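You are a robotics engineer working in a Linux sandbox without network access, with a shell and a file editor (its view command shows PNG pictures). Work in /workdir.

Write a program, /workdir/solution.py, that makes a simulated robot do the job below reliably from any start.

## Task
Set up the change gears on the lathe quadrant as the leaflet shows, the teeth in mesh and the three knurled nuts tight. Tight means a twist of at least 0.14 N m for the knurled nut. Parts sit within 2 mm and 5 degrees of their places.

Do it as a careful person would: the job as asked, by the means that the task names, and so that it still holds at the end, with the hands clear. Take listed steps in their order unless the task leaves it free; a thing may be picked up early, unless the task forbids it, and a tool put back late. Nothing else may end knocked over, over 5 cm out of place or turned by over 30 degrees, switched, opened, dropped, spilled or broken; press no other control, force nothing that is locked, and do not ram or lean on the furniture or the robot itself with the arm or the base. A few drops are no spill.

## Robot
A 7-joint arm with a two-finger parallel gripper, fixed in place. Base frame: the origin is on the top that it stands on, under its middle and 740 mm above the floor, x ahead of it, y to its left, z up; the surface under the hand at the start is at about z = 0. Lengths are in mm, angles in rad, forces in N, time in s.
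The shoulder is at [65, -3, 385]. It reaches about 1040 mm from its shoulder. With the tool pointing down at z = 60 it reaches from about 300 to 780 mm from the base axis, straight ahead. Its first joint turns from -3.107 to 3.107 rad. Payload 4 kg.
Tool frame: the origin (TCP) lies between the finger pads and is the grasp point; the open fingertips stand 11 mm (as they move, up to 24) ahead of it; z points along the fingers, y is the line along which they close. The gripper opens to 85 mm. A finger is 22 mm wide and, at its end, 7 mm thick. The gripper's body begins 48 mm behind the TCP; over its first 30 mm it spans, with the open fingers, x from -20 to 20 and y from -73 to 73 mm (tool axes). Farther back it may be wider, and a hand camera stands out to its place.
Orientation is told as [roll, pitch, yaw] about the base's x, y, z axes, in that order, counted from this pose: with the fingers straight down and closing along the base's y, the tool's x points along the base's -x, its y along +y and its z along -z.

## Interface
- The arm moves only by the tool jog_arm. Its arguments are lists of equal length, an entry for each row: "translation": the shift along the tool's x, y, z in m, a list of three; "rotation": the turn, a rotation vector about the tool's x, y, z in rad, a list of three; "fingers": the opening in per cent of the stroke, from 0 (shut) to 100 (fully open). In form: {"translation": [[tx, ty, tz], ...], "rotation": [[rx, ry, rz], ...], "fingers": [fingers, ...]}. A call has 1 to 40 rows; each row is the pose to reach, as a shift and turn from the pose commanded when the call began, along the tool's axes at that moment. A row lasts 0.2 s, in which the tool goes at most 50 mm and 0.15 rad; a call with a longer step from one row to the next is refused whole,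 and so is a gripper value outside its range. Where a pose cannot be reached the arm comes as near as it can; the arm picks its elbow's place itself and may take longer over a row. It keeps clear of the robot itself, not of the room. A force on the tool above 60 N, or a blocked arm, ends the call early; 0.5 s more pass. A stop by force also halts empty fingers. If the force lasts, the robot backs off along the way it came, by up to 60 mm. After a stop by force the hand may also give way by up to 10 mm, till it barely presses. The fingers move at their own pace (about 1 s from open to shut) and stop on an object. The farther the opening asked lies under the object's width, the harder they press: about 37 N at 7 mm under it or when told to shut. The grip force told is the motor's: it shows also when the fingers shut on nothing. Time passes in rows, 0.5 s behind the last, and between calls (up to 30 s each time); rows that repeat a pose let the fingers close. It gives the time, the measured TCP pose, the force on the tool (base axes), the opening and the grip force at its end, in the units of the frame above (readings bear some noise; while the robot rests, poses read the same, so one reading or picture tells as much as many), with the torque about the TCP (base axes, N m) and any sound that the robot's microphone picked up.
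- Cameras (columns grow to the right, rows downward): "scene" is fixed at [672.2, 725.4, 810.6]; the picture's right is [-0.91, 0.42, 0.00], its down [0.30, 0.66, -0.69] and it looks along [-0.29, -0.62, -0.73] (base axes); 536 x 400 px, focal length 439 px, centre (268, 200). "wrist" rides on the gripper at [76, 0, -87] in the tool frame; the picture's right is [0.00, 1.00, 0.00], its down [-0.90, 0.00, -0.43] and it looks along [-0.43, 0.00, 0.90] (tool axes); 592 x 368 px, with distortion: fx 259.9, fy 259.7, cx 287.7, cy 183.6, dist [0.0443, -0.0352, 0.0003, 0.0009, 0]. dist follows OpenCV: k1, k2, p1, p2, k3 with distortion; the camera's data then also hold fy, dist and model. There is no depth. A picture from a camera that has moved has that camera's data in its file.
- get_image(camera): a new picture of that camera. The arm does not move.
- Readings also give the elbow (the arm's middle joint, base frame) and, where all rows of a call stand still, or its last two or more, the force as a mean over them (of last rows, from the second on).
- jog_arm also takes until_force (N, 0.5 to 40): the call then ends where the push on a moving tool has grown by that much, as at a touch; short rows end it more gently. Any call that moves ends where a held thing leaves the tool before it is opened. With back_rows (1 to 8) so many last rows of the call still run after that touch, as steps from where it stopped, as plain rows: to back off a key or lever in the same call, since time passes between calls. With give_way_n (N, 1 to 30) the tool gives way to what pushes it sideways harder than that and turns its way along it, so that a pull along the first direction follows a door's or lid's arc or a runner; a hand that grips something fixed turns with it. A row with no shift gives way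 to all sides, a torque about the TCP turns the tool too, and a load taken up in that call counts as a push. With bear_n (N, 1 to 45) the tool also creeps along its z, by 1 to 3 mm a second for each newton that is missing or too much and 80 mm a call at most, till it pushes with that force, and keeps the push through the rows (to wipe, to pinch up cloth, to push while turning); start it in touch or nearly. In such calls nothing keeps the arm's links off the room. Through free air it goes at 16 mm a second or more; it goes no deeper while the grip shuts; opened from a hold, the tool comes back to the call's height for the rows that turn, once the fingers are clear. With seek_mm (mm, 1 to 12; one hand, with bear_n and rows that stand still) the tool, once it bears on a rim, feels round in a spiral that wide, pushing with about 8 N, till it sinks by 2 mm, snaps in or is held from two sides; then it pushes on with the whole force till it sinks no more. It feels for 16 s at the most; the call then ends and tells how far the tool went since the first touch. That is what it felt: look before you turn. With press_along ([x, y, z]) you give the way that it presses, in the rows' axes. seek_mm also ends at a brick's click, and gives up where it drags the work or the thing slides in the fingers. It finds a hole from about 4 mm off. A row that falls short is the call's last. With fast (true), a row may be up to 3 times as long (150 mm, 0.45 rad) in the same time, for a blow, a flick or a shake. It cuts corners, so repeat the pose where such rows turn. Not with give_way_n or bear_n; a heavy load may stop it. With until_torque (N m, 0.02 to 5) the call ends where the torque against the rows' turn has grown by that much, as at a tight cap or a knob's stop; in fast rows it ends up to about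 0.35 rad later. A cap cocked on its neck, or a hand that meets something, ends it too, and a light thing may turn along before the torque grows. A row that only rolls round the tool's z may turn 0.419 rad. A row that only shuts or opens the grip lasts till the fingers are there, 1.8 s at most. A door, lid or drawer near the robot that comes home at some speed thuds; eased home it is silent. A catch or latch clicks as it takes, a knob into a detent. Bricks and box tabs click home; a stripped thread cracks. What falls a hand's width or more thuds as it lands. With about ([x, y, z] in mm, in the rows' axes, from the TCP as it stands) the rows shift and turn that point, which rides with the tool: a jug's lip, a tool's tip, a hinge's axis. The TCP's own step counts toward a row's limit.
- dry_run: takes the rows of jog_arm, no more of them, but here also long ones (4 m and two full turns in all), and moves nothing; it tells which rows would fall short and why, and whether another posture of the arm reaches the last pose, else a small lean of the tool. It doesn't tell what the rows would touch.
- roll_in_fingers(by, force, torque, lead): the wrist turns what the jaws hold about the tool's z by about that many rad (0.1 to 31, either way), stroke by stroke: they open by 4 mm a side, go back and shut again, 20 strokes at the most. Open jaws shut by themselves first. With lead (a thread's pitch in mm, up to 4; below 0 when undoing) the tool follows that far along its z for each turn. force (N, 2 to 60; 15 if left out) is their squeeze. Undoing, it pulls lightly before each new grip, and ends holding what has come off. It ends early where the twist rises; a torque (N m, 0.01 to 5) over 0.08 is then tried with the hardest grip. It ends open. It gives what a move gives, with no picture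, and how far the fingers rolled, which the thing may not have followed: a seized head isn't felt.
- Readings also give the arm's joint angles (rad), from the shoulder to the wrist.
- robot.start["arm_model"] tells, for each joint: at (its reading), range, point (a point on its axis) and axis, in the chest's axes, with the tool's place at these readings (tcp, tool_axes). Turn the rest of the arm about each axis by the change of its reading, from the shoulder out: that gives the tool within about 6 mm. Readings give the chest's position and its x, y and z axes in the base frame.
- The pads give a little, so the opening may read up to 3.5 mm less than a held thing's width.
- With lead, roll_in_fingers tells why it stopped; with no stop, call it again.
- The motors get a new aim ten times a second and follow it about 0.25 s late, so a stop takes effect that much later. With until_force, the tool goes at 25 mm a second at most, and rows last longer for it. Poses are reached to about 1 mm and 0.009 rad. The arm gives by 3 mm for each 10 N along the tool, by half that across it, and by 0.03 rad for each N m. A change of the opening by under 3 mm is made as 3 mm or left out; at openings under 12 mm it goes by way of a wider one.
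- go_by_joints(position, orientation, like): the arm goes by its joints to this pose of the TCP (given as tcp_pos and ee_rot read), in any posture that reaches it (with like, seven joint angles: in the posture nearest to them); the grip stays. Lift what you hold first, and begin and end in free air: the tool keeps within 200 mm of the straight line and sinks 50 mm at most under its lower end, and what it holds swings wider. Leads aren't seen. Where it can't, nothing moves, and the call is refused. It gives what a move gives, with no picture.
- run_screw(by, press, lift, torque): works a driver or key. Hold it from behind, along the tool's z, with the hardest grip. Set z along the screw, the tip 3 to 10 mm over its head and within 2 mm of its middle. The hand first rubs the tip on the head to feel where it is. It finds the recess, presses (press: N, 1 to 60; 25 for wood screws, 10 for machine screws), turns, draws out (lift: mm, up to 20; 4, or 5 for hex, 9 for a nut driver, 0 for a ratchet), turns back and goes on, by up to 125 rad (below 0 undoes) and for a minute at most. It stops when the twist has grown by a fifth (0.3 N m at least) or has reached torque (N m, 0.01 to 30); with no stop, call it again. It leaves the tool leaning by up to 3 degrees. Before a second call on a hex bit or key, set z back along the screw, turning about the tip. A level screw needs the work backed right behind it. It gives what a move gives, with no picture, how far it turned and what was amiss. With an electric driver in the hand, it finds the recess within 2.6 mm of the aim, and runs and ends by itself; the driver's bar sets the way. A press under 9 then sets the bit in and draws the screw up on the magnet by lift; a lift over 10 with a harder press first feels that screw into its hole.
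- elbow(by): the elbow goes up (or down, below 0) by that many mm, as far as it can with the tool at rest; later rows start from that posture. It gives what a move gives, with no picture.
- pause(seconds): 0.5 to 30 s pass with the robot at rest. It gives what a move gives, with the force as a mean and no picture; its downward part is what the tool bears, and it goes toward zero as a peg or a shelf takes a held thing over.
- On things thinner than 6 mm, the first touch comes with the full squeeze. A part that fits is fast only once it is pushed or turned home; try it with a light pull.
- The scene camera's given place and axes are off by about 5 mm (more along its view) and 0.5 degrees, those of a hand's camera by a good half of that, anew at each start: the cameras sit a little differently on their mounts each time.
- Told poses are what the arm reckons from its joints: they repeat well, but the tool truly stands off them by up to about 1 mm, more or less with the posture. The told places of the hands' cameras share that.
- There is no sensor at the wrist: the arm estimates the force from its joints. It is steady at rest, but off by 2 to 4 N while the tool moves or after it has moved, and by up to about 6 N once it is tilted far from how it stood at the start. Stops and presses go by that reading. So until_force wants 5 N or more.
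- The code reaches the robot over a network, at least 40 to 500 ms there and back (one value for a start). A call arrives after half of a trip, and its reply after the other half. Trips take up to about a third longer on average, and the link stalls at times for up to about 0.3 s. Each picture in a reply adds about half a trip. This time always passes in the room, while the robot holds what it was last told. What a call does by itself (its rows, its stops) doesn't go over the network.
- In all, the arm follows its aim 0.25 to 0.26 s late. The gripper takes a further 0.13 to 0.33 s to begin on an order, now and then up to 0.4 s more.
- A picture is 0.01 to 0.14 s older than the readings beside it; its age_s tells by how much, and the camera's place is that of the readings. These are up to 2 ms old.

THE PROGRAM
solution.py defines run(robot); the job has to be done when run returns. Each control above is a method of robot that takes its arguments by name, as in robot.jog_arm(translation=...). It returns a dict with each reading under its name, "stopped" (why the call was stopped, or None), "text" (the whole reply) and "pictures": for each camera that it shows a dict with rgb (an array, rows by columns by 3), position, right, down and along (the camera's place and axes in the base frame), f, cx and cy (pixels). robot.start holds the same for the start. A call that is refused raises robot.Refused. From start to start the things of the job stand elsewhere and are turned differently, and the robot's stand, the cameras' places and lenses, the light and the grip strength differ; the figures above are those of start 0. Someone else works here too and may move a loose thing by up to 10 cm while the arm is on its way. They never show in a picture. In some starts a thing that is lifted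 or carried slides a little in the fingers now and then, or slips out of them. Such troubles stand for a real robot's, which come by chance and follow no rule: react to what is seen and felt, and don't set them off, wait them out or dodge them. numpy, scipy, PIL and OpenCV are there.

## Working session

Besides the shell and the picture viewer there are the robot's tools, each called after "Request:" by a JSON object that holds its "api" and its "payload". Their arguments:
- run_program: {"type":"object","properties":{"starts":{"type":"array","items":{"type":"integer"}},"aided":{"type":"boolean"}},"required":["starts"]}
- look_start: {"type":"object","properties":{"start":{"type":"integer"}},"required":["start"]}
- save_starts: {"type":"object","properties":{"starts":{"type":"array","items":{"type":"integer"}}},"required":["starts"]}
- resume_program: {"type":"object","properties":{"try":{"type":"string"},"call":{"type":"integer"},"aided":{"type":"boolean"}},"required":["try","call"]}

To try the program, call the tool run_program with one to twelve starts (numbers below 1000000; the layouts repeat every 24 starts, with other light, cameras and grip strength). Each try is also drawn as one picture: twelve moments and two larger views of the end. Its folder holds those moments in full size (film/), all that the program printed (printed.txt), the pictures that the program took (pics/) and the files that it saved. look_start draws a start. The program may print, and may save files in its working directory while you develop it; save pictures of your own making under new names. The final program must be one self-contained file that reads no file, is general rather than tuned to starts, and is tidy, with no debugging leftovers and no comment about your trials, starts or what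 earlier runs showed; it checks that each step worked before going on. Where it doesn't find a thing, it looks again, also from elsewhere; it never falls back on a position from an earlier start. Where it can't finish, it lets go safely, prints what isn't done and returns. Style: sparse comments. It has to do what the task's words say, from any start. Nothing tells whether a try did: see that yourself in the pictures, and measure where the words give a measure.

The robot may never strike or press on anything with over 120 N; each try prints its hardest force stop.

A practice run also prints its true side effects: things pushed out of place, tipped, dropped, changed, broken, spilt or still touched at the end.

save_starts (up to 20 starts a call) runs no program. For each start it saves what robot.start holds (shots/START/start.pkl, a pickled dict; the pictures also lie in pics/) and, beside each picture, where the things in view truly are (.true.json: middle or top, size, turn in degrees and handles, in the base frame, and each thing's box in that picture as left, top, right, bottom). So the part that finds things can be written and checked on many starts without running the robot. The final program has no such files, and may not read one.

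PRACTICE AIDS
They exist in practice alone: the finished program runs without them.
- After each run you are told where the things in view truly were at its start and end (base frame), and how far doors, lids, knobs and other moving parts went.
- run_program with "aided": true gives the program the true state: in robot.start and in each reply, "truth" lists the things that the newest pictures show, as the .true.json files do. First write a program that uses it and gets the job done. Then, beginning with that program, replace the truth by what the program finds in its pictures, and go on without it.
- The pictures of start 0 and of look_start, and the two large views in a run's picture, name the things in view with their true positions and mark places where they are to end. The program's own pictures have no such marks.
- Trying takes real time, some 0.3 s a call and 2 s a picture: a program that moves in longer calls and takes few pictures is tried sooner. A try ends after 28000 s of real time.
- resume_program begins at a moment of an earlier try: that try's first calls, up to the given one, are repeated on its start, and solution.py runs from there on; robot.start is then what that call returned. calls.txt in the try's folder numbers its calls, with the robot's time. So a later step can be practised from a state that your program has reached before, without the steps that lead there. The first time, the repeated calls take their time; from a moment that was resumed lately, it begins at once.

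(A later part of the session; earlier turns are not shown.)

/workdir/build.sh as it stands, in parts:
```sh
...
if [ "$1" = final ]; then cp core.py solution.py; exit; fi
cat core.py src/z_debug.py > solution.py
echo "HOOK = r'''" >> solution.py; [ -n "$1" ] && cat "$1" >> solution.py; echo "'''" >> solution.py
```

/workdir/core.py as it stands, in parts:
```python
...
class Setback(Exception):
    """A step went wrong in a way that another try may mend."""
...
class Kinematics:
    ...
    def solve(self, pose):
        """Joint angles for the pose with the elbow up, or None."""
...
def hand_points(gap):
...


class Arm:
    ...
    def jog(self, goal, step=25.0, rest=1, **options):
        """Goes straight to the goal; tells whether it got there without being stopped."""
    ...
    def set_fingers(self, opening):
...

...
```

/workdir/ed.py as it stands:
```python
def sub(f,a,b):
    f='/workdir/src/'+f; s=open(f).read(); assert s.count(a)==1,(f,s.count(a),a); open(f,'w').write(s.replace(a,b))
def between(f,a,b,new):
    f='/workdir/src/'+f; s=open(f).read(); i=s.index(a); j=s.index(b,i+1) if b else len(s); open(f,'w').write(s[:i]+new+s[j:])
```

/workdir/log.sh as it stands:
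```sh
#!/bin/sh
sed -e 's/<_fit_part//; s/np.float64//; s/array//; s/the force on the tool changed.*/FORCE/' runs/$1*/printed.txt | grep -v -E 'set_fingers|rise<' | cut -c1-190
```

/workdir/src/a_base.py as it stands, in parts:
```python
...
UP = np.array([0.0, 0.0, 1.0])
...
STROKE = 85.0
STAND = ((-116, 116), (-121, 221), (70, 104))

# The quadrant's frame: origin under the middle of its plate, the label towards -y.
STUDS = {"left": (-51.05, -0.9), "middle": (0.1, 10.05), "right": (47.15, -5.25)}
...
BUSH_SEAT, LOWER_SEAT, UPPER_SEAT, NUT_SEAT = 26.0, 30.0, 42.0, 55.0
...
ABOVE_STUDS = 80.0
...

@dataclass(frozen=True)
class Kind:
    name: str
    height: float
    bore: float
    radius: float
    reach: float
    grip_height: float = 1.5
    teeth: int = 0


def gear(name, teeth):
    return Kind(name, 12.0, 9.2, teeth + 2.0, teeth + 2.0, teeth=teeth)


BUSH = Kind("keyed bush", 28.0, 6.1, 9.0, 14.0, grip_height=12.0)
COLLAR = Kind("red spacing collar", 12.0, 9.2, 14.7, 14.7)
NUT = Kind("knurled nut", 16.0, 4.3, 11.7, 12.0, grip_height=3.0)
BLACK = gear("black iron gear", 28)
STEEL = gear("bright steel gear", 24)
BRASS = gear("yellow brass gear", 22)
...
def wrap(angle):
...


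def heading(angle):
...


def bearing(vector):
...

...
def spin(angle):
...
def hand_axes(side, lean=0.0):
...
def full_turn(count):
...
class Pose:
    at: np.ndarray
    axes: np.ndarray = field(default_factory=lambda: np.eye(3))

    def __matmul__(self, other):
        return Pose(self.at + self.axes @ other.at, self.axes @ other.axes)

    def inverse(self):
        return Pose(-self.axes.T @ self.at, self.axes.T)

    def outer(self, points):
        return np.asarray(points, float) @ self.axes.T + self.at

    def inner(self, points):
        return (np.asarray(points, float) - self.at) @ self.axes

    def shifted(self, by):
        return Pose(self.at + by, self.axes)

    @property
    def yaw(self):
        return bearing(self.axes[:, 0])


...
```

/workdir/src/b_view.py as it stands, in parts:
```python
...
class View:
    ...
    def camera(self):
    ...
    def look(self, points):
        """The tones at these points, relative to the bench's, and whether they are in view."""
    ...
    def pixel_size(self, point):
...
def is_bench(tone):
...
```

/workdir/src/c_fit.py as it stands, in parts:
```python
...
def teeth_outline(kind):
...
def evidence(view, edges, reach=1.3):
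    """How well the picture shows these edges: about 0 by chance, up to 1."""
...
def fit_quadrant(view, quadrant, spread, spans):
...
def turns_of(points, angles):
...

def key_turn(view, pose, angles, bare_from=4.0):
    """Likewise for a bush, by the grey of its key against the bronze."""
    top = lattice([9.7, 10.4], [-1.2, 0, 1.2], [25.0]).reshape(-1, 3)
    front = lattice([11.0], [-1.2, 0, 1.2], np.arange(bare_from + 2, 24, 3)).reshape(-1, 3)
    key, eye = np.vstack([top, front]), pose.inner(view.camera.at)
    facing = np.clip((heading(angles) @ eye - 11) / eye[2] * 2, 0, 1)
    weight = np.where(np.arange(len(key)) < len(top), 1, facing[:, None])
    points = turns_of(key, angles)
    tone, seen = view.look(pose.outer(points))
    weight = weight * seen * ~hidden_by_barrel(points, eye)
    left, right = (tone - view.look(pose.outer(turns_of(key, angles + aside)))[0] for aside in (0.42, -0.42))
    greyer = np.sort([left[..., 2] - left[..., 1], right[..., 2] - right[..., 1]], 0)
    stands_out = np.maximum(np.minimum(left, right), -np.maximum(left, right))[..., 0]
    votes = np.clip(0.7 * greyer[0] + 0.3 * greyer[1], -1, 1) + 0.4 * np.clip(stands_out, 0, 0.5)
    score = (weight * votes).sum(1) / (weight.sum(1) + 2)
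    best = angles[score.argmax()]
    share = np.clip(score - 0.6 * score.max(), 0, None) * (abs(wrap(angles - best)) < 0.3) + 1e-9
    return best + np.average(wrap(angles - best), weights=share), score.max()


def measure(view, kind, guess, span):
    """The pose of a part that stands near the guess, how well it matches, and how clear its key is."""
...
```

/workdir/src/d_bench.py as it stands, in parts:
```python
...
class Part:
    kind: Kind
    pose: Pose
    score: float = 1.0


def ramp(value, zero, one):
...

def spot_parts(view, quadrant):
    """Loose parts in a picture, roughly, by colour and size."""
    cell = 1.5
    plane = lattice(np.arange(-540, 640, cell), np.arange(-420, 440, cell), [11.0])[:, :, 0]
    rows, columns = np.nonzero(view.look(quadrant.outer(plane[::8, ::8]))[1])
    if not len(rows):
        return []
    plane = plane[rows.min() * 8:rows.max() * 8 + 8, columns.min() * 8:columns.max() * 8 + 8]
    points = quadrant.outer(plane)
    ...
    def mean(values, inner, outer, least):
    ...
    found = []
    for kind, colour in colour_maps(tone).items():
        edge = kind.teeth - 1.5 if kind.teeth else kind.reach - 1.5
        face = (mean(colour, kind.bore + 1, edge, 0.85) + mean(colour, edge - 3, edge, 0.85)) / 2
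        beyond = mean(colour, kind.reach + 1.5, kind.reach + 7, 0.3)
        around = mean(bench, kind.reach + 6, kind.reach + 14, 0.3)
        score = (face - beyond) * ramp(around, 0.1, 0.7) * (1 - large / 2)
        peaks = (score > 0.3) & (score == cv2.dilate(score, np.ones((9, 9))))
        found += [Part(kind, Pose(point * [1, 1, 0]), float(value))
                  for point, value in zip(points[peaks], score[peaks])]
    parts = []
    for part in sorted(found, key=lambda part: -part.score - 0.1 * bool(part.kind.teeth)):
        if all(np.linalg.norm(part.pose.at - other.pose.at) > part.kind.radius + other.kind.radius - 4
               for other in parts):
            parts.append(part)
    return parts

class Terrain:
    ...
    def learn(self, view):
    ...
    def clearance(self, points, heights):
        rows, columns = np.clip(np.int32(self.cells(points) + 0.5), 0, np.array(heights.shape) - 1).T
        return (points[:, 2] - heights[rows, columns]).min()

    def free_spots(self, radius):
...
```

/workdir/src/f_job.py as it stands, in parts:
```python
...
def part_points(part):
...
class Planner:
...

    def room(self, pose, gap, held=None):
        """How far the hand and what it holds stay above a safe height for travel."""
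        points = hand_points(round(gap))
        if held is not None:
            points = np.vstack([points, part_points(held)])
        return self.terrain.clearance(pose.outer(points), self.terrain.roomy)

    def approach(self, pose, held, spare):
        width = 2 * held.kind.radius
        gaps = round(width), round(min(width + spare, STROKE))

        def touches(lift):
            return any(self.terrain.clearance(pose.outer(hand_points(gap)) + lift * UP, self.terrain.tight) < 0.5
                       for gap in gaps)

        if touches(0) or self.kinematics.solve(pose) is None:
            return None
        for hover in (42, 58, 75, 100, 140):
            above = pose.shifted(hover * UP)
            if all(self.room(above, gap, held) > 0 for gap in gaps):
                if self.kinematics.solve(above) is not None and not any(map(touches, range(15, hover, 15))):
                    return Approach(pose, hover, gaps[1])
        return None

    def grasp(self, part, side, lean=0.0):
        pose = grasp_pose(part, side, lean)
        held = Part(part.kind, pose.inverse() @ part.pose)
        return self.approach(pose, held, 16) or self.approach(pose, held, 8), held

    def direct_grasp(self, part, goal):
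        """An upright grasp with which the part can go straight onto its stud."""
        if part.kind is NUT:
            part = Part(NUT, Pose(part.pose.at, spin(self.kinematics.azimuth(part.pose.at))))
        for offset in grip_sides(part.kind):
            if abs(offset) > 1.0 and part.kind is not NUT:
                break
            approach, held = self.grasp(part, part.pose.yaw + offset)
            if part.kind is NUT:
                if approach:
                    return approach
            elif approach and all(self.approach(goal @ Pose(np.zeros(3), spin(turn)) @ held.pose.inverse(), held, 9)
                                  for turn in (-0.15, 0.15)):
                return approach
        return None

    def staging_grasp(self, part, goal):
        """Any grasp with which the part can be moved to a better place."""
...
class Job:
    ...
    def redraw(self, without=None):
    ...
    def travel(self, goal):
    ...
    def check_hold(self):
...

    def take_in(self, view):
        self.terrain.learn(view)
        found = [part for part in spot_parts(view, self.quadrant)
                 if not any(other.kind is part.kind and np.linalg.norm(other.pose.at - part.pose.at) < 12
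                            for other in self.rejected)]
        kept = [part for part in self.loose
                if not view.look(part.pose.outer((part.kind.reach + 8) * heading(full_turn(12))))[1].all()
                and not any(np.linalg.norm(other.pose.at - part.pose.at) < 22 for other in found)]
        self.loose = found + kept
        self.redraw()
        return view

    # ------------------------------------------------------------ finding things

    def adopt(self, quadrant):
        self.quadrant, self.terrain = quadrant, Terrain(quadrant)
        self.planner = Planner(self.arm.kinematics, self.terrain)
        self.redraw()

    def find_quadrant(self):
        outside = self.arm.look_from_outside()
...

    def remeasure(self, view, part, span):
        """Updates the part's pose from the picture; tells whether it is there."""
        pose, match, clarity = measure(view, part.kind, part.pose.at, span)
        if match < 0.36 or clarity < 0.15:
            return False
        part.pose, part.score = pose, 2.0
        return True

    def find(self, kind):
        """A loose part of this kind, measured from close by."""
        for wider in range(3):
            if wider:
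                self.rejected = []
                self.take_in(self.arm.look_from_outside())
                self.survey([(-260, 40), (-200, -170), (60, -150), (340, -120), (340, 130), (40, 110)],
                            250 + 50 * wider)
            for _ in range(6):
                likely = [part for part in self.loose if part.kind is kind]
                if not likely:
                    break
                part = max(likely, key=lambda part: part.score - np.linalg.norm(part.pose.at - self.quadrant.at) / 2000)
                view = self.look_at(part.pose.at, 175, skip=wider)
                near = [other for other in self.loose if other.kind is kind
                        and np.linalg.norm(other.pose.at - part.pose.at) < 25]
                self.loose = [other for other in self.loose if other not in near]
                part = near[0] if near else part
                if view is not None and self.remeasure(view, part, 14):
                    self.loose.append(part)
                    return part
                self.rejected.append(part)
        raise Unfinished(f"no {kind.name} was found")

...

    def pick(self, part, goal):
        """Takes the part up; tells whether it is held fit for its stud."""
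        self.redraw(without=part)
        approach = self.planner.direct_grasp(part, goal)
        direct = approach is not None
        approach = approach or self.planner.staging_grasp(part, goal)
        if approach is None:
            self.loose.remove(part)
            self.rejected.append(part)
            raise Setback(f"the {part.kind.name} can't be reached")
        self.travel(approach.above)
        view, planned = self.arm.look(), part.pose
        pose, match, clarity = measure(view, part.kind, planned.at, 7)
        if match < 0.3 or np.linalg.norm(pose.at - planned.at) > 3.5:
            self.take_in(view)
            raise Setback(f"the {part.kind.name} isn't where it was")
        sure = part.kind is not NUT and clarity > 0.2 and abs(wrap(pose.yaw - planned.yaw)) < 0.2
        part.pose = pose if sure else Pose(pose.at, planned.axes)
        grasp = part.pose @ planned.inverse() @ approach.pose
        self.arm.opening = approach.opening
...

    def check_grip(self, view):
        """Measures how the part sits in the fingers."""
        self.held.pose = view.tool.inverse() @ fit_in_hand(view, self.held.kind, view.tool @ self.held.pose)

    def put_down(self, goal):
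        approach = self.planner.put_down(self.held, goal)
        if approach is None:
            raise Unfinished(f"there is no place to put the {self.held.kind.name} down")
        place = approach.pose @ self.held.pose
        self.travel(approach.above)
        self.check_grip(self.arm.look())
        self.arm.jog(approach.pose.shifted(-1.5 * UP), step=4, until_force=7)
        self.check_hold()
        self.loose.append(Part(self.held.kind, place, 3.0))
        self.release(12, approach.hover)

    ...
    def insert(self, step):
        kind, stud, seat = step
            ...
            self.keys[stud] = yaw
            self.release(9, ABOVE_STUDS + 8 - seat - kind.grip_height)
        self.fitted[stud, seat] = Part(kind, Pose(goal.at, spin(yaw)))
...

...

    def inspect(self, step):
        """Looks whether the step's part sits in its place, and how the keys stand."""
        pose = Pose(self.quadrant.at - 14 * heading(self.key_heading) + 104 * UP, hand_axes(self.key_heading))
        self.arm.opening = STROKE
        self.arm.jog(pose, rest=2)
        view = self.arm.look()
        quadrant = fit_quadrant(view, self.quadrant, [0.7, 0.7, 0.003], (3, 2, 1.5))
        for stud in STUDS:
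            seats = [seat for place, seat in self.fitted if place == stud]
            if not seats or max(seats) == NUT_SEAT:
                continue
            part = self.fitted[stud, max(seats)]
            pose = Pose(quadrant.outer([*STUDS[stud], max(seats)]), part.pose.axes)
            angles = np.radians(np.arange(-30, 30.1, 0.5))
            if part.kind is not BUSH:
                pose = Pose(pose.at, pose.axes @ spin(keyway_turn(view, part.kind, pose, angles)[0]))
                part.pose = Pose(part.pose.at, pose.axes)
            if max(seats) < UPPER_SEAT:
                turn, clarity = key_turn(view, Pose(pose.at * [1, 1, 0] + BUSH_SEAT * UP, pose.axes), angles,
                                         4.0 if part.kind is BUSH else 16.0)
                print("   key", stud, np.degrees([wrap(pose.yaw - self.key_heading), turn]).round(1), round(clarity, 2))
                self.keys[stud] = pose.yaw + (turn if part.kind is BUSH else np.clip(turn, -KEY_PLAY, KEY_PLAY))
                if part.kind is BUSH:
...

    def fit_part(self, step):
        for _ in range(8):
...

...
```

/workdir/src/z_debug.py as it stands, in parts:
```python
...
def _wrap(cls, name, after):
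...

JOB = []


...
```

View /workdir/start0/pics/000_scene.png

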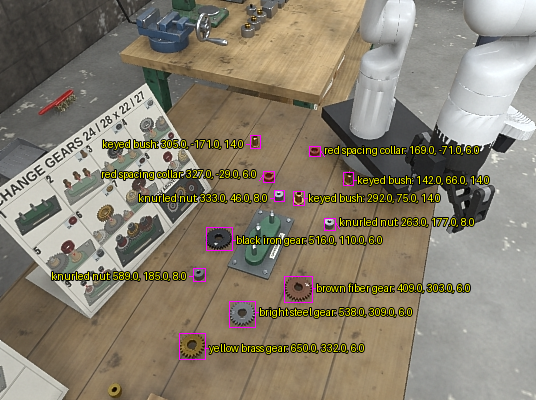

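```bash
cd /workdir; sh log.sh 009_start8 | sed -n '231,400p'; cat runs/010_start0/printed.txt | cut -c1-400 | tail -40
```

```text
   measure brown fiber gear [225.04 444.78   0.  ] -131.7 0.55 1.13 (([-0.96, -0.22]), (0.3))
  #265 586s jog_ pick [225.  445.1  63. ] f[0.2 1.1 2.6] g73.9
  #266 589s jog_ pick [225.3 445.1  20.9] f[0.3 0.2 2.4] g73.9
  #269 603s go_b travel<insert [531.8 234.5 151.1] f[1.7 0.2 1.9] g58.1
  #270 605s go_b travel<insert [531.5 234.5 100.2] f[ 1.8 -1.   0.7] g58.1
   in hand [ 0.16 -0.19 -0.04] [ 0.  -0.1 -0.3] 0.54
   in hand [-0.59 -0.1  -1.2 ] [ 0.2 -0.2 -0.3] 0.57
  #272 606s jog_ bring<insert [531.8 234.6  90.7] f[ 1.9 -2.5  1.1] g58.1
  #273 609s jog_ bring<slide_down<insert [532.4 234.9  63.3] f[ 1.1 -1.7  5.5] g58.1
  #274 610s jog_ bring<insert [532.4 234.9  63.4] f[ 1.9 -1.6  2.6] g58.1
  #277 615s jog_ inspect [470.9 239.6 104.1] f[ 0.9 -0.2  0.7] g85.1
   key left [13.4 -1.8] 0.27
STEP ('red spacing collar', 'left', 42.0) 597
  #279 619s go_b travel<look_at<find [749.9 375.2  63.7] f[ 1.4 -0.5  1.9] g85.1
   measure red spacing collar [778.16 393.82   0.  ] -114.3 0.62 0.66 (([ 1.16, -0.18]), (0.7))
  #281 621s go_b travel<pick [775.  392.   68.8] f[-1.  -0.5  0.9] g85.1
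   measure red spacing collar [777.67 393.9    0.  ] -114.2 0.63 0.77 (([ 0.67, -0.1 ]), (0.8))
  #283 624s jog_ pick [774.2 392.1  69.4] f[-1.7 -0.1  0. ] g45.1
  #284 626s jog_ pick [774.4 392.4  27. ] f[ 0.4 -2.   1.3] g45.1
  #287 635s go_b travel<put_down [481.6 115.1 119.1] f[ 1.3 -1.5  2.5] g29.7
  #288 636s go_b travel<put_down [481.  115.9  69.6] f[ 0.1 -1.9  0.2] g29.7
   in hand [-0.03  0.38  0.02] [-0.  -0.  -1.9] 0.52
   in hand [-0.34  0.75  1.07] [ 1.2  0.5 -1.9] 0.52
  #290 640s jog_ put_down [481.7 115.3  27.6] f[-1.3 -0.7  5.2] g29.7
  #294 647s go_b travel<look_at<find [453.4 107.9  63.4] f[ 0.9 -1.5  3.2] g84.7
   measure red spacing collar [485.06 116.08   0.  ] -124.7 0.61 0.63 (([0.06, 0.08]), (1.3))
  #296 655s go_b travel<pick [484.8 116.3 117.1] f[ 1.2 -1.3  1.1] g85.1
  #297 657s go_b travel<pick [485.1 116.5  66.7] f[ 0.2 -0.1  2.5] g85.1
   measure red spacing collar [484.62 115.95   0.  ] 40.3 0.5 0.48 (([-0.38, -0.05]), (166.3))
  #299 659s jog_ pick [484.7 115.6  67.2] f[0.9 0.7 2.4] g45.1
  #300 662s jog_ pick [484.1 115.5  24.9] f[1.4 0.9 2.9] g44.9
  #303 673s go_b travel<insert [434.3 238.5 155.9] f[ 2.6 -0.9  1.7] g29.3
  #304 674s go_b travel<insert [434.  238.1 104.4] f[1.7 0.2 1.1] g29.3
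   in hand [-0.15 -0.35  0.04] [ 0.   0.1 -0.2] 0.53
   in hand [ 1.03 -0.11  1.59] [ 1.3 -0.2  0.2] 0.54
  #306 676s jog_ bring<insert [434.2 238.8  94.5] f[-0.2  0.5  1.5] g29.3
  #307 679s jog_ bring<slide_down<insert [434.3 239.2  67.2] f[ 0.4 -2.1  7.3] g29.3
  #308 680s jog_ bring<insert [434.2 239.1  67.3] f[ 1.  -1.5  2.9] g29.3
  #311 685s jog_ inspect [470.8 239.6 104. ] f[ 0.5 -1.7  1. ] g85.1
STEP ('knurled nut', 'left', 55.0) 669
  #313 690s go_b travel<look_at<find [559.1 231.5 113.8] f[ 1.1 -0.5  1.4] g85.1
  #314 692s go_b travel<look_at<find [559.7 231.7  63.9] f[ 1.1 -0.8  0.7] g85.1
   measure knurled nut [589.23 219.46   0.  ] 0.1 0.64 1.0 (([ 0.23, -0.54]), (131.1))
  #316 698s go_b travel<pick [588.9 219.   69.3] f[ 0.5 -0.5  3. ] g85.1
   measure knurled nut [588.98 219.13   0.  ] -0.0 0.66 1.0 (([-0.02, -0.87]), (131.0))
  #318 701s jog_ pick [589.1 219.   69.5] f[ 0.3 -0.5  3.1] g39.6
  #319 704s jog_ pick [589.1 219.1  27.1] f[0.2 0.  3.9] g39.6
  #322 709s go_b travel<insert [588.8 219.2 119.8] f[ 0.6 -0.2  2.7] g23.5
  #323 711s go_b travel<insert [433.7 238.7 107.3] f[1.  1.3 1.3] g23.5
   in hand [ 0.11 -0.19  0.04] [-0.   0.1 -0. ] 0.61
   in hand [ 1.53 -0.14  1.94] [ 0.  -0.1 -0. ] 0.59
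  #325 713s jog_ bring<insert [432.9 239.3  97.6] f[ 0.   0.9 -0.2] g23.5
  #326 714s jog_ bring<slide_down<insert [433.8 238.9  89.5] f[-0.6 -2.3  6.2] g23.5
  #329 721s jog_ inspect [470.6 239.5 103.9] f[ 1.3 -0.5  2.4] g85.1
STEP ('knurled nut', 'middle', 55.0) 700
  #331 724s go_b travel<look_at<find [399.9 385.8 114.3] f[1.  0.6 2.3] g85.1
  #332 725s go_b travel<look_at<find [400.5 385.3  63.8] f[0.5 0.3 1.9] g85.1
   measure knurled nut [424.36 409.11   0.  ] -0.1 0.59 1.0 (([0.36, 0.11]), (-102.1))
  #334 730s go_b travel<pick [424.2 409.7  69. ] f[ 0.6 -1.3  2.1] g85.1
   measure knurled nut [424.23 408.92   0.  ] 0.0 0.65 1.0 (([ 0.23, -0.08]), (-102.0))
  #336 732s jog_ pick [423.8 408.7  68.9] f[ 0.7 -0.7  1.9] g39.2
  #337 735s jog_ pick [424.1 409.2  26.7] f[0.9 1.1 3.4] g39.2
  #340 741s go_b travel<insert [485.3 250.1 107.2] f[2.  0.5 0.6] g23.5
   in hand [ 0.05 -0.27  0.04] [-0.   0.1 -0. ] 0.6
   in hand [1.57 1.3  2.77] [ 1.1 -0.1 -0. ] 0.58
  #342 744s jog_ bring<insert [485.2 249.8  96.8] f[ 0.6 -0.2  1.4] g23.5
  #343 745s jog_ bring<slide_down<insert [485.4 250.   89.3] f[-2.3 -0.6  6.5] g23.5
  #346 751s jog_ inspect [470.9 239.7 104.1] f[ 0.7 -0.1  2.5] g85.1
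STEP ('knurled nut', 'right', 55.0) 728
  #348 754s go_b travel<look_at<find [680.   26.4 114.3] f[ 1.1 -1.7  3.2] g85.1
  #349 755s go_b travel<look_at<find [679.7  27.1  63.7] f[0.8 0.4 3.1] g85.1
   measure knurled nut [710.94  28.79   0.  ] 0.1 0.61 1.0 (([-0.06, -0.21]), (-20.9))
  #351 760s go_b travel<pick [710.8  29.1  68.7] f[-1.2 -0.3  0.7] g85.1
   measure knurled nut [710.94  28.6    0.  ] 0.0 0.65 1.0 (([-0.06, -0.4 ]), (-21.0))
  #353 762s jog_ pick [710.7  28.7  69. ] f[-1.1 -0.2  0.5] g39.6
  #354 765s jog_ pick [711.5  28.5  27.6] f[-0.1  1.1  3. ] g39.6
  #357 771s go_b travel<insert [532.4 234.5 108. ] f[ 0.6 -0.3  2.8] g24.0
   in hand [-0.04 -0.28  0.03] [-0.   0.1 -0. ] 0.57
   in hand [1.25 0.07 2.04] [ 0.7  0.3 -0. ] 0.55
  #359 773s jog_ bring<insert [532.5 234.8  97.5] f[1.9 1.2 4. ] g24.0
  #360 775s jog_ bring<slide_down<insert [531.8 234.4  89.5] f[-1.6  1.5  7.4] g24.0
  #363 781s jog_ inspect [471.4 239.7 104.6] f[ 1.1  0.  -0.1] g85.1
[147.2  69.3 138. ] 32.52066353332611 [[ 0.69  0.54 -0.49]
 [ 0.44 -0.84 -0.31]
 [-0.58  0.   -0.82]] [0.595, 0.707, -0.01, 2.382, -0.024, 0.667, -0.014]
  #1 125s jog_ set_fingers<_r<<module> [147.2  69.3 137.9] f[-0.6  2.9 -0.3] g30.4
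150 35 every row is in reach
120 50 would fall short: row 1, 2, 3, 4, 5 (row 1: joint 4 at its end (1 is at the shoulder); short by 105.0 mm and 1.676 rad; no clear posture reaches the last pose from here; it does with the tool turned by [-0.087, 0.14, 0.192] rad about the base axes)
90 62 would fall short: row 1, 2, 3, 4, 5 (row 1: joint 4 at its end (1 is at the shoulder); short by 140.0 mm and 1.693 rad; no clear posture reaches the last pose from here)
0 35 every row is in reach
0 50 every row is in reach
0 62 every row is in reach
20 35 every row is in reach
20 50 every row is in reach
20 62 every row is in reach
40 35 every row is in reach
40 50 every row is in reach
40 62 every row is in reach
```

View /workdir/runs/009_start8/film.png

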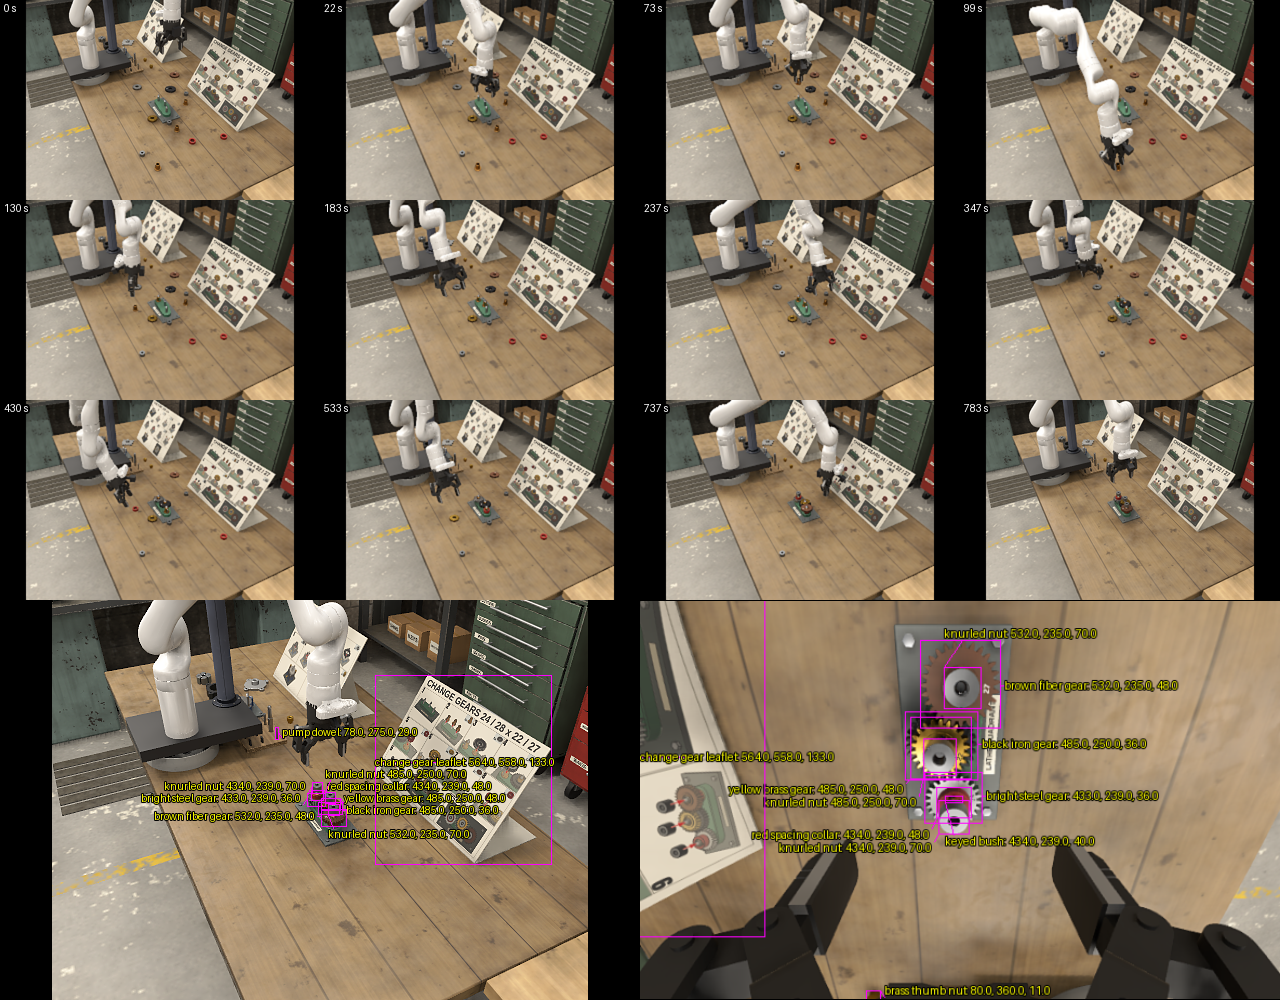

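```bash
cd /workdir; grep -i -n -E "roll" runs/00[5-8]_start4/printed.txt | cut -c1-420 | head -30; grep -i roll runs/008_start4/calls.txt | head; grep -n "roll" -B3 -A8 runs/008_start4/solution.py | tail -60; cat t8.py; cat t7.py
```

```text
runs/008_start4/printed.txt:82:roll [484.9 250.1  89.1] [-0.2  0.  -2.6] [   15.   -14. -2970.] [-0.5, 1.5, 1.2] [-0.22, -0.16, 0.19] 34.8 0.2 488.5 ['mean force: [-0.43, 1.54, 1.28]', 'fingers rolled: 15.533', 'strokes: 6']
runs/008_start4/printed.txt:83:roll [484.9 250.1  89.1] [-0.1  0.  -5.5] [   -7.   -11. -2983.] [-0.7, -0.7, 0.0] [0.09, -0.19, 0.14] 34.8 0.0 561.6 ['mean force: [-0.61, -0.72, -0.03]', 'fingers rolled: 15.708', 'strokes: 6']
runs/008_start4/printed.txt:84:roll [484.9 250.1  89.1] [-0.1 -0.5 -6.8] [  -13.     1. -1949.] [-0.3, 1.5, 0.0] [-0.23, -0.01, 0.08] 34.4 0.0 601.8 ['mean force: [-0.44, 1.53, 0.0]', 'fingers rolled: 5.62', 'strokes: 4', 'stopped: the twist at the wrist rose to the torque asked for']
runs/008_start4/printed.txt:85:roll [484.9 250.1  89.1] [-0.2 -0.5 -6.9] [  -12.    -1. -2007.] [-0.1, 1.8, -0.6] [-0.25, 0.02, 0.18] 35.6 0.0 613.9 ['mean force: [-0.26, 1.75, -0.61]', 'fingers rolled: 0.035', 'strokes: 2', 'stopped: the twist at the wrist rose to the torque asked for']
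runs/008_start4/printed.txt:86:roll [484.9 250.1  89.1] [ 0.  -0.2 -6.8] [  -12.    -1. -2031.] [-0.1, -0.4, 0.3] [0.0, 0.12, 0.16] 35.6 0.0 625.9 ['mean force: [-0.14, -0.37, 0.42]', 'fingers rolled: 0.017', 'strokes: 2', 'stopped: the twist at the wrist rose to the torque asked for']
runs/008_start4/printed.txt:95:roll [433.4 239.   88.4] [-0.1  0.3 -3. ] [ -45.   20. 3136.] [-1.6, 0.1, 0.0] [-0.1, -0.24, 0.04] 34.8 0.0 714.7 ['mean force: [-1.55, 0.12, -0.13]', 'fingers rolled: 15.708', 'strokes: 6']
runs/008_start4/printed.txt:96:roll [433.4 239.   88.4] [ 0.1  0.4 -5.5] [ -23.   20. 3135.] [-0.2, 0.1, 0.7] [0.02, -0.01, 0.13] 34.8 0.1 787.3 ['mean force: [-0.16, -0.04, 0.66]', 'fingers rolled: 15.708', 'strokes: 6']
runs/008_start4/printed.txt:97:roll [433.4 239.   88.4] [ 0.1  0.  -7.4] [   -4.    -8. -2064.] [-0.8, 0.3, 0.8] [0.15, 0.0, 0.13] 34.4 0.0 828.0 ['mean force: [-0.86, 0.35, 0.81]', 'fingers rolled: 5.62', 'strokes: 4', 'stopped: the twist at the wrist rose to the torque asked for']
runs/008_start4/printed.txt:98:roll [433.4 239.   88.4] [ 0.2  0.2 -7.4] [   -5.    -3. -2080.] [0.7, 0.6, 0.5] [-0.17, -0.03, -0.12] 35.6 0.1 839.7 ['mean force: [0.9, 0.66, 0.5]', 'fingers rolled: 0.0', 'strokes: 2', 'stopped: the twist at the wrist rose to the torque asked for']
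runs/008_start4/printed.txt:99:roll [433.4 239.   88.4] [ 0.3  0.2 -7.4] [   -6.    -2. -2089.] [0.2, 0.3, -0.1] [0.07, -0.01, 0.15] 35.6 0.0 851.7 ['mean force: [0.23, 0.5, -0.02]', 'fingers rolled: 0.0', 'strokes: 2', 'stopped: the twist at the wrist rose to the torque asked for']
140 488.5 s roll_in_fingers
142 561.6 s roll_in_fingers
144 601.8 s roll_in_fingers
146 613.9 s roll_in_fingers
148 625.9 s roll_in_fingers
164 714.7 s roll_in_fingers
166 787.3 s roll_in_fingers
168 828.0 s roll_in_fingers
170 839.7 s roll_in_fingers
172 851.7 s roll_in_fingers
68-    for xy,s in (((516,76),B),((605,164),A)):
69-        print('nut'); pick(a,xy,np.pi,24,3); put(a,s,np.pi,24,3,64,61)
70-        for k in range(5):
71:            a.r=robot.roll_in_fingers(by=25,force=15,torque=0.22,lead=1.25); a.log('roll',a.cp,a.cR); a.shot()
72-        a.cp=a.p;a.cR=a.R; leave(a,24)
from dv import *
import json,sys,time,collections
Q=pickle.load(open('Q.pkl','rb'))
def starts():
    for s in range(40):
        d=pickle.load(open(f'shots/{s}/start.pkl','rb'))
        for cam in ('scene','wrist'):
            v=View(d['pictures'][cam],np.zeros(3)) if cam=='scene' else View(d['pictures'][cam],np.zeros(6),tool_pose(d),85)
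            v.truth=json.load(open(f'shots/{s}/pics/000_{cam}.true.json'))['things']; k=s if s in Q else s+24; v.q=Pose(Q[k][0],spin(Q[k][1])); v.r=dict(run=s,n=0,who='start'); yield v
S={};ims=[];C=collections.Counter();t0=time.time();n=0
src=starts() if sys.argv[1]=='s' else views(sys.argv[1],lambda r:r['who'] in('find','survey','find_quadrant'))
for v in src:
    cam='scene' if v.tool is None else 'wrist'; n+=1
    P=spot_parts(v,v.q); used=set(); tol=25 if cam=='wrist' else 45
    for t in v.truth:
        if t['name'] not in KN or t['foot_top_z'][0]>3: continue
        p=tpose(t); k=KN[t['name']]; near=sorted([x for x in P if np.linalg.norm(x.pose.at-p.at)<tol],key=lambda x:np.linalg.norm(x.pose.at-p.at))[:1]; used|={id(x) for x in near}
        if not v.look(p.outer((k.reach+3)*heading(full_turn(12))+10*UP))[1].all(): continue
        r='ok' if near and near[0].kind is k else 'wrong' if near else 'miss'; C[cam,r]+=1
        if r=='ok': S.setdefault((cam,k.name[:5]),[]).append(near[0].score)
        if r!='ok' and cam in sys.argv[2]: ims.append(label(crop(v,p.at+8*UP,50,200),f"{v.r['run']}.{v.r['n']} {k.name[:5]} "+(f'{near[0].kind.name[:5]} {near[0].score:.2f}' if near else 'MISS')))
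    for x in P:
        if id(x) not in used:
            C[cam,'false']+=1
            if cam in sys.argv[2] and x.score>.4: ims.append(label(crop(v,x.pose.at+8*UP,50,200),f"{v.r['run']}.{v.r['n']} F {x.kind.name[:5]} {x.score:.2f}"))
for k in sorted(S): print(k,np.percentile(S[k],[0,5,25,50,100]))
print(sorted(C.items()),(time.time()-t0)/n,len(ims)); sheet(ims[:63],9)
from dv import *
ims=[]
for v in views('009',lambda r:r['who']=='find'):
    for t in v.truth:
        if t['name']==BUSH.name and np.hypot(*(v.camera.at[:2]-t['centre'][:2]))<60 and t['centre'][2]<20:
            p,m,c=measure(v,BUSH,tpose(t).at,5)
            ims.append(label(crop(v,p.outer([0,0,20]),20,300),f"{np.degrees(wrap(p.yaw-tpose(t).yaw)):.1f} c{c:.2f}"))
ims=ims[:3]+ims[-9:]
for v in views('009_start8',lambda r:r['who']=='inspect'):
    if v.r['step'][0] in (BLACK.name,STEEL.name,COLLAR.name,BRASS.name):
        for s in STUDS.values(): ims.append(crop(v,v.q.outer([*s,46]),24,300))
sheet(ims[:24],6)
```

```bash
cd /workdir; cat > e1.py <<'EOF'
from ed import *
sub('d_bench.py','''        return (points[:, 2] - heights[rows, columns]).min()
''','''        off_stand = np.linalg.norm(np.clip(points, *np.transpose(STAND)) - points, axis=1).min() - STAND_MARGIN
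        return min(off_stand, (points[:, 2] - heights[rows, columns]).min())
''')
sub('a_base.py','''STAND = ((-116, 116), (-121, 221), (70, 104))
''','''STAND = ((-116, 116), (-121, 221), (70, 104))
STAND_MARGIN = 22.0
''')
sub('a_base.py','''    @property
    def yaw(self):''','''    def spun(self, angle):
        return Pose(self.at, self.axes @ spin(angle))

    def near(self, other, distance, angle=np.pi):
        turn = Rotation.from_matrix(self.axes.T @ other.axes).magnitude()
        return np.linalg.norm(self.at - other.at) < distance and turn <= angle

    @property
    def yaw(self):''')
between('f_job.py','@dataclass\nclass Approach','    def room(','''@dataclass
class Approach:
    """A straight way in to a pose, and out again."""
    pose: Pose
    back: np.ndarray
    opening: float

    @property
    def entry(self):
        return self.pose.shifted(self.back)


class Planner:
    """Finds poses that the arm can reach without touching anything."""

    def __init__(self, kinematics, terrain):
        self.kinematics, self.terrain = kinematics, terrain
        self.barred = []

''')
between('f_job.py','    def approach(self','    def grasp(self','''    def approach(self, pose, held, spare):
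        width = 2 * held.kind.radius
        gaps = round(width), round(min(width + spare, STROKE))
        hand = pose.outer(np.vstack([hand_points(gap) for gap in gaps]))
        if (self.terrain.clearance(hand, self.terrain.tight) < 0.5 or self.kinematics.solve(pose) is None
                or any(pose.near(other, 20, 0.25) for other in self.barred)):
            return None
        for way in (UP, pose.axes[:, 2] / pose.axes[2, 2]):
            moving = hand if way is UP else np.vstack([hand, pose.outer(part_points(held))])
            for hover in (42, 58, 75, 100, 140):
                entry = pose.shifted(hover * way)
                if all(self.room(entry, gap, held) > 0 for gap in gaps):
                    if self.kinematics.solve(entry) is not None and all(
                            self.terrain.clearance(moving + lift * way, self.terrain.tight) > 0.5
                            for lift in range(8, hover, 8)):
                        return Approach(pose, hover * way, gaps[1])
                    break
        return None

''')
sub('f_job.py','goal @ Pose(np.zeros(3), spin(turn)) @ held.pose.inverse()','goal.spun(turn) @ held.pose.inverse()')
between('f_job.py','    def take_in(self','    # ------------------------------------------------------------ finding','''    def take_in(self, view):
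        """Brings the map and the list of loose parts up to date with a picture."""
        self.terrain.learn(view)
        found = [part for part in spot_parts(view, self.quadrant)
                 if not any(other.kind is part.kind and other.pose.near(part.pose, 12) for other in self.rejected)]
        for part in list(self.loose):
            twins = [other for other in found if other.pose.near(part.pose, 16 + 4 * max(other.blur, part.blur))]
            tone, seen = view.look(part.pose.outer(face_points(part.kind)))
            sharper = seen.all() and view.pixel_size(part.pose.at) < 1.4 * part.blur
            if twins and not sharper:
                found = [other for other in found if other not in twins]
            elif twins or (seen.all() and is_bench(tone).mean() > 0.7):
                self.loose.remove(part)
            elif sharper:
                part.score /= 2
        self.loose += found
        self.redraw()
        return view

''')
sub('d_bench.py','''    score: float = 1.0
''','''    score: float = 1.0
    blur: float = 1.0
''')
sub('d_bench.py','Part(kind, Pose(point * [1, 1, 0]), float(value))','Part(kind, Pose(point * [1, 1, 0]), float(value), view.pixel_size(point))')
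sub('d_bench.py','''def spot_parts(''','''def face_points(kind):
    radii = np.linspace(kind.bore + 1, kind.teeth - 3 if kind.teeth else kind.radius - 1, 3)
    return (radii[:, None, None] * heading(full_turn(16)) + kind.height * UP).reshape(-1, 3)


def spot_parts(''')
between('f_job.py','    def remeasure(self','    def find(self','''    def remeasure(self, view, part, span):
        """Updates the part's pose from the picture; tells whether it is there."""
        pose, match, clarity = measure(view, part.kind, part.pose.at, span)
        if match < 0.33:
            return False
        part.pose, part.score, part.blur = pose, 2.0, view.pixel_size(pose.at)
        return True

''')
between('f_job.py','    def pick(self','    def check_grip(self','''    def line_up(self, part, goal):
        """Brings the open hand in front of the part; returns the approach and whether it suits the stud."""
        self.redraw(without=part)
        for _ in range(4):
            approach = self.planner.direct_grasp(part, goal)
            direct = approach is not None
            approach = approach or self.planner.staging_grasp(part, goal)
            if approach is None:
                self.loose.remove(part)
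                self.rejected.append(part)
                raise Setback(f"the {part.kind.name} can't be reached")
            self.travel(approach.entry)
            view, planned = self.arm.look(), part.pose
            pose, match, clarity = measure(view, part.kind, planned.at, 7)
            if match < 0.3:
                self.take_in(view)
                raise Setback(f"the {part.kind.name} isn't where it was")
            agrees = part.kind is not NUT and clarity > 0.25 and abs(wrap(pose.yaw - planned.yaw)) < 0.2
            part.pose = pose if agrees else Pose(pose.at, planned.axes)
            if part.kind is BUSH and direct and not agrees:
                # A key that isn't seen from here is on the far side.
                part.pose = pose if clarity > 0.25 else Pose(pose.at, spin(bearing(pose.at - view.camera.at)))
            elif pose.near(planned, 3.5):
                approach.pose = part.pose @ planned.inverse() @ approach.pose
                return approach, direct
        raise Setback(f"the {part.kind.name} couldn't be measured")

    def take(self, part, approach):
        self.arm.opening = approach.opening
        self.arm.jog(approach.entry, rest=2)
        if not self.arm.jog(approach.pose, step=5, until_force=9) and not self.arm.pose.near(approach.pose, 3):
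            self.planner.barred.append(approach.pose)
            self.arm.jog(approach.entry, step=10)
            raise Setback(f"the fingers didn't get to the {part.kind.name}")
        self.arm.set_fingers(0)
        self.held = Part(part.kind, self.arm.pose.inverse() @ part.pose)
        self.held.pose.at[1] -= self.held.pose.outer(part.kind.height / 2 * UP)[1]
        self.check_hold()

    def pick(self, part, goal):
        """Takes the part up; tells whether it is held fit for its stud."""
        approach, direct = self.line_up(part, goal)
        self.take(part, approach)
        self.loose.remove(part)
        self.arm.jog(approach.entry, step=12)
        self.check_hold()
        return direct

    def release(self, spare, back):
        opening, self.held = 2 * self.held.kind.radius + spare, None
        self.arm.set_fingers(opening)
        self.arm.jog(self.arm.aim.shifted(back), step=15)

''')
sub('f_job.py','self.travel(approach.above)\n        self.check_grip','self.travel(approach.entry)\n        self.check_grip')
sub('f_job.py','self.release(12, approach.hover)','self.release(12, approach.back)')
sub('f_job.py','self.release(9, ABOVE_STUDS + 8 - seat - kind.grip_height)','self.release(9, (ABOVE_STUDS + 8 - seat - kind.grip_height) * UP)')
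between('f_job.py','    def inspect(self','    def fit_part(self','''    def inspect(self, step):
        """Looks whether the step's part sits in its place, and how the keys and teeth stand."""
        pose = Pose(self.quadrant.at - 14 * heading(self.key_heading) + 104 * UP, hand_axes(self.key_heading))
        self.arm.opening = STROKE
        self.arm.jog(pose, rest=2)
        view = self.arm.look()
        quadrant = fit_quadrant(view, self.quadrant, [0.7, 0.7, 0.003], (3, 2, 1.5))
        for stud, (x, y) in STUDS.items():
            seat = max((seat for place, seat in self.fitted if place == stud), default=NUT_SEAT)
            if seat == NUT_SEAT:
                continue
            part = self.fitted[stud, seat]
            if seat < UPPER_SEAT:
                turn, clarity = key_turn(view, Pose(quadrant.outer([x, y, BUSH_SEAT]), spin(self.keys[stud])),
                                         np.radians(np.arange(-30, 30.1, 0.5)), 4.0 if part.kind is BUSH else 16.0)
                self.keys[stud] += turn * (clarity > 0.15)
            yaw = self.keys[stud]
            if part.kind.teeth:
                yaw += tooth_turn(view, part.kind, Pose(quadrant.outer([x, y, seat]), spin(yaw)))[0]
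            part.pose = Pose(part.pose.at, spin(yaw))

''')
sub('c_fit.py','''def key_turn(''','''def tooth_turn(view, kind, pose):
    """Likewise by the teeth alone, within half a tooth."""
    angles = (full_turn(32) - np.pi) / kind.teeth
    score = evidence(view, pose.outer(turns_of(teeth_outline(kind), angles)))
    return angles[score.argmax()], score.max()


def key_turn(''')
sub('z_debug.py','''JOB = []
''','''def _inspected(job, _, step):
    T = job.arm.robot.last.get('truth', [])
    for (stud, seat), p in job.fitted.items():
        t = [t for t in T if t['name'] == p.kind.name and np.hypot(*(np.array(t['centre'][:2]) - p.pose.at[:2])) < 9]
        if t and seat == max(s for q, s in job.fitted if q == stud):
            print('   on', stud, p.kind.name, 'dz', round(t[0]['foot_top_z'][0] - seat, 1), 'yaw err', round(np.degrees(wrap(p.pose.yaw - np.radians(t[0]['yaw']))), 1), 'key-part', round(np.degrees(wrap(job.keys[stud] - p.pose.yaw)), 1))


_wrap(Job, 'inspect', _inspected)
JOB = []
''')
EOF
python3 e1.py; cat > h_nonut.py <<'EOF'
def _t(self):
    self.release(9, 30*UP)
Job.tighten = _t
EOF
sh build.sh h_nonut.py; python3 fake.py
```

```text
0 key0 key[S35] key[S12] bla-6 bri-7 red-30 yel0 bro-3 red[S24] knu knu knu 0.9
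1 key0 key[S24] key0 bla-6 bri[S12] red0 yel0 bro[S0] red[S12] knu knu[S24] knu[S35] 0.8
2 key0 key0 key0 bla-6 bri-7 red0 yel0 bro-3 red0 knu knu knu 0.4
3 key0 key0 key0 bla-6 bri[S0] red[S35] yel-33 bro-30 red0 knu knu knu[S35] 0.7
4 key0 key0 key-40 bla-6 bri-7 red[S0] yel0 bro-3 red0 knu[S24] knu knu 0.5
5 key[S35] key0 key0 bla[S0] bri-7 red0 yel[S24] bro-3 red[S12] knu knu knu 0.6
6 key[S35] key0 key20 bla-6 bri-7 red0 yel0 bro[S12] red0 knu knu knu 0.6
7 key0 key[S35] key0 bla-6 bri-7 red0 yel0 bro-30 red0 knu knu knu[S35] 0.6
8 key-10 key0 key[S12] bla-6 bri22 red[S12] yel0 bro-3 red[S24] knu[S12] knu[FAIL[ 85. -14.]] knu 0.9
9 key0 key0 key[FAIL[217. 283.]] bla-6 bri-7 red0 yel[S12] bro[S0] red0 knu[S12] knu knu[S35] 1.1
10 key0 key0 key0 bla-6 bri-7 red[S24] yel0 bro-3 red[S24] knu[S12] knu knu 0.6
11 key0 key[S24] key0 bla-6 bri-7 red0 yel-49 bro-3 red0 knu knu[S12] knu[S35] 0.6
12 key0 key0 key-20 bla-6 bri-7 red[S12] yel-16 bro-3 red[S24] knu knu knu[S24] 0.6
13 key0 key0 key[S12] bla6 bri-7 red[S24] yel33 bro[S0] red[S24] knu knu knu 0.7
14 key0 key[S12] key[S35] bla-6 bri22 red-10 yel0 bro-30 red0 knu knu[S24] knu[S24] 0.7
15 key0 key0 key20 bla-6 bri-7 red[S43] yel-33 bro-3 red-10 knu knu knu[S12] 0.6
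16 key0 key[S35] key[S50] bla-6 bri7 red-10 yel-33 bro-3 red0 knu knu knu 0.8
17 key0 key0 key20 bla-6 bri-7 red-20 yel0 bro[S0] red0 knu knu knu 0.4
18 key[S12] key-30 key0 bla-6 bri-7 red0 yel0 bro-3 red[S35] knu knu[S24] knu 0.7
19 key0 key0 key10 bla-6 bri-7 red[S0] yel0 bro[S0] red[S0] knu[S12] knu knu 0.5
20 key0 key0 key0 bla-6 bri22 red0 yel[S12] bro-3 red[S12] knu[S35] knu knu[S12] 0.6
21 key0 key[S12] key[S35] bla-6 bri22 red0 yel-33 bro-3 red0 knu knu knu 0.6
22 key0 key0 key[S12] bla-6 bri-7 red[S12] yel0 bro-3 red0 knu knu knu 0.5
23 key0 key0 key[S12] bla-6 bri-7 red0 yel0 bro-3 red0 knu[S24] knu knu 0.5
```

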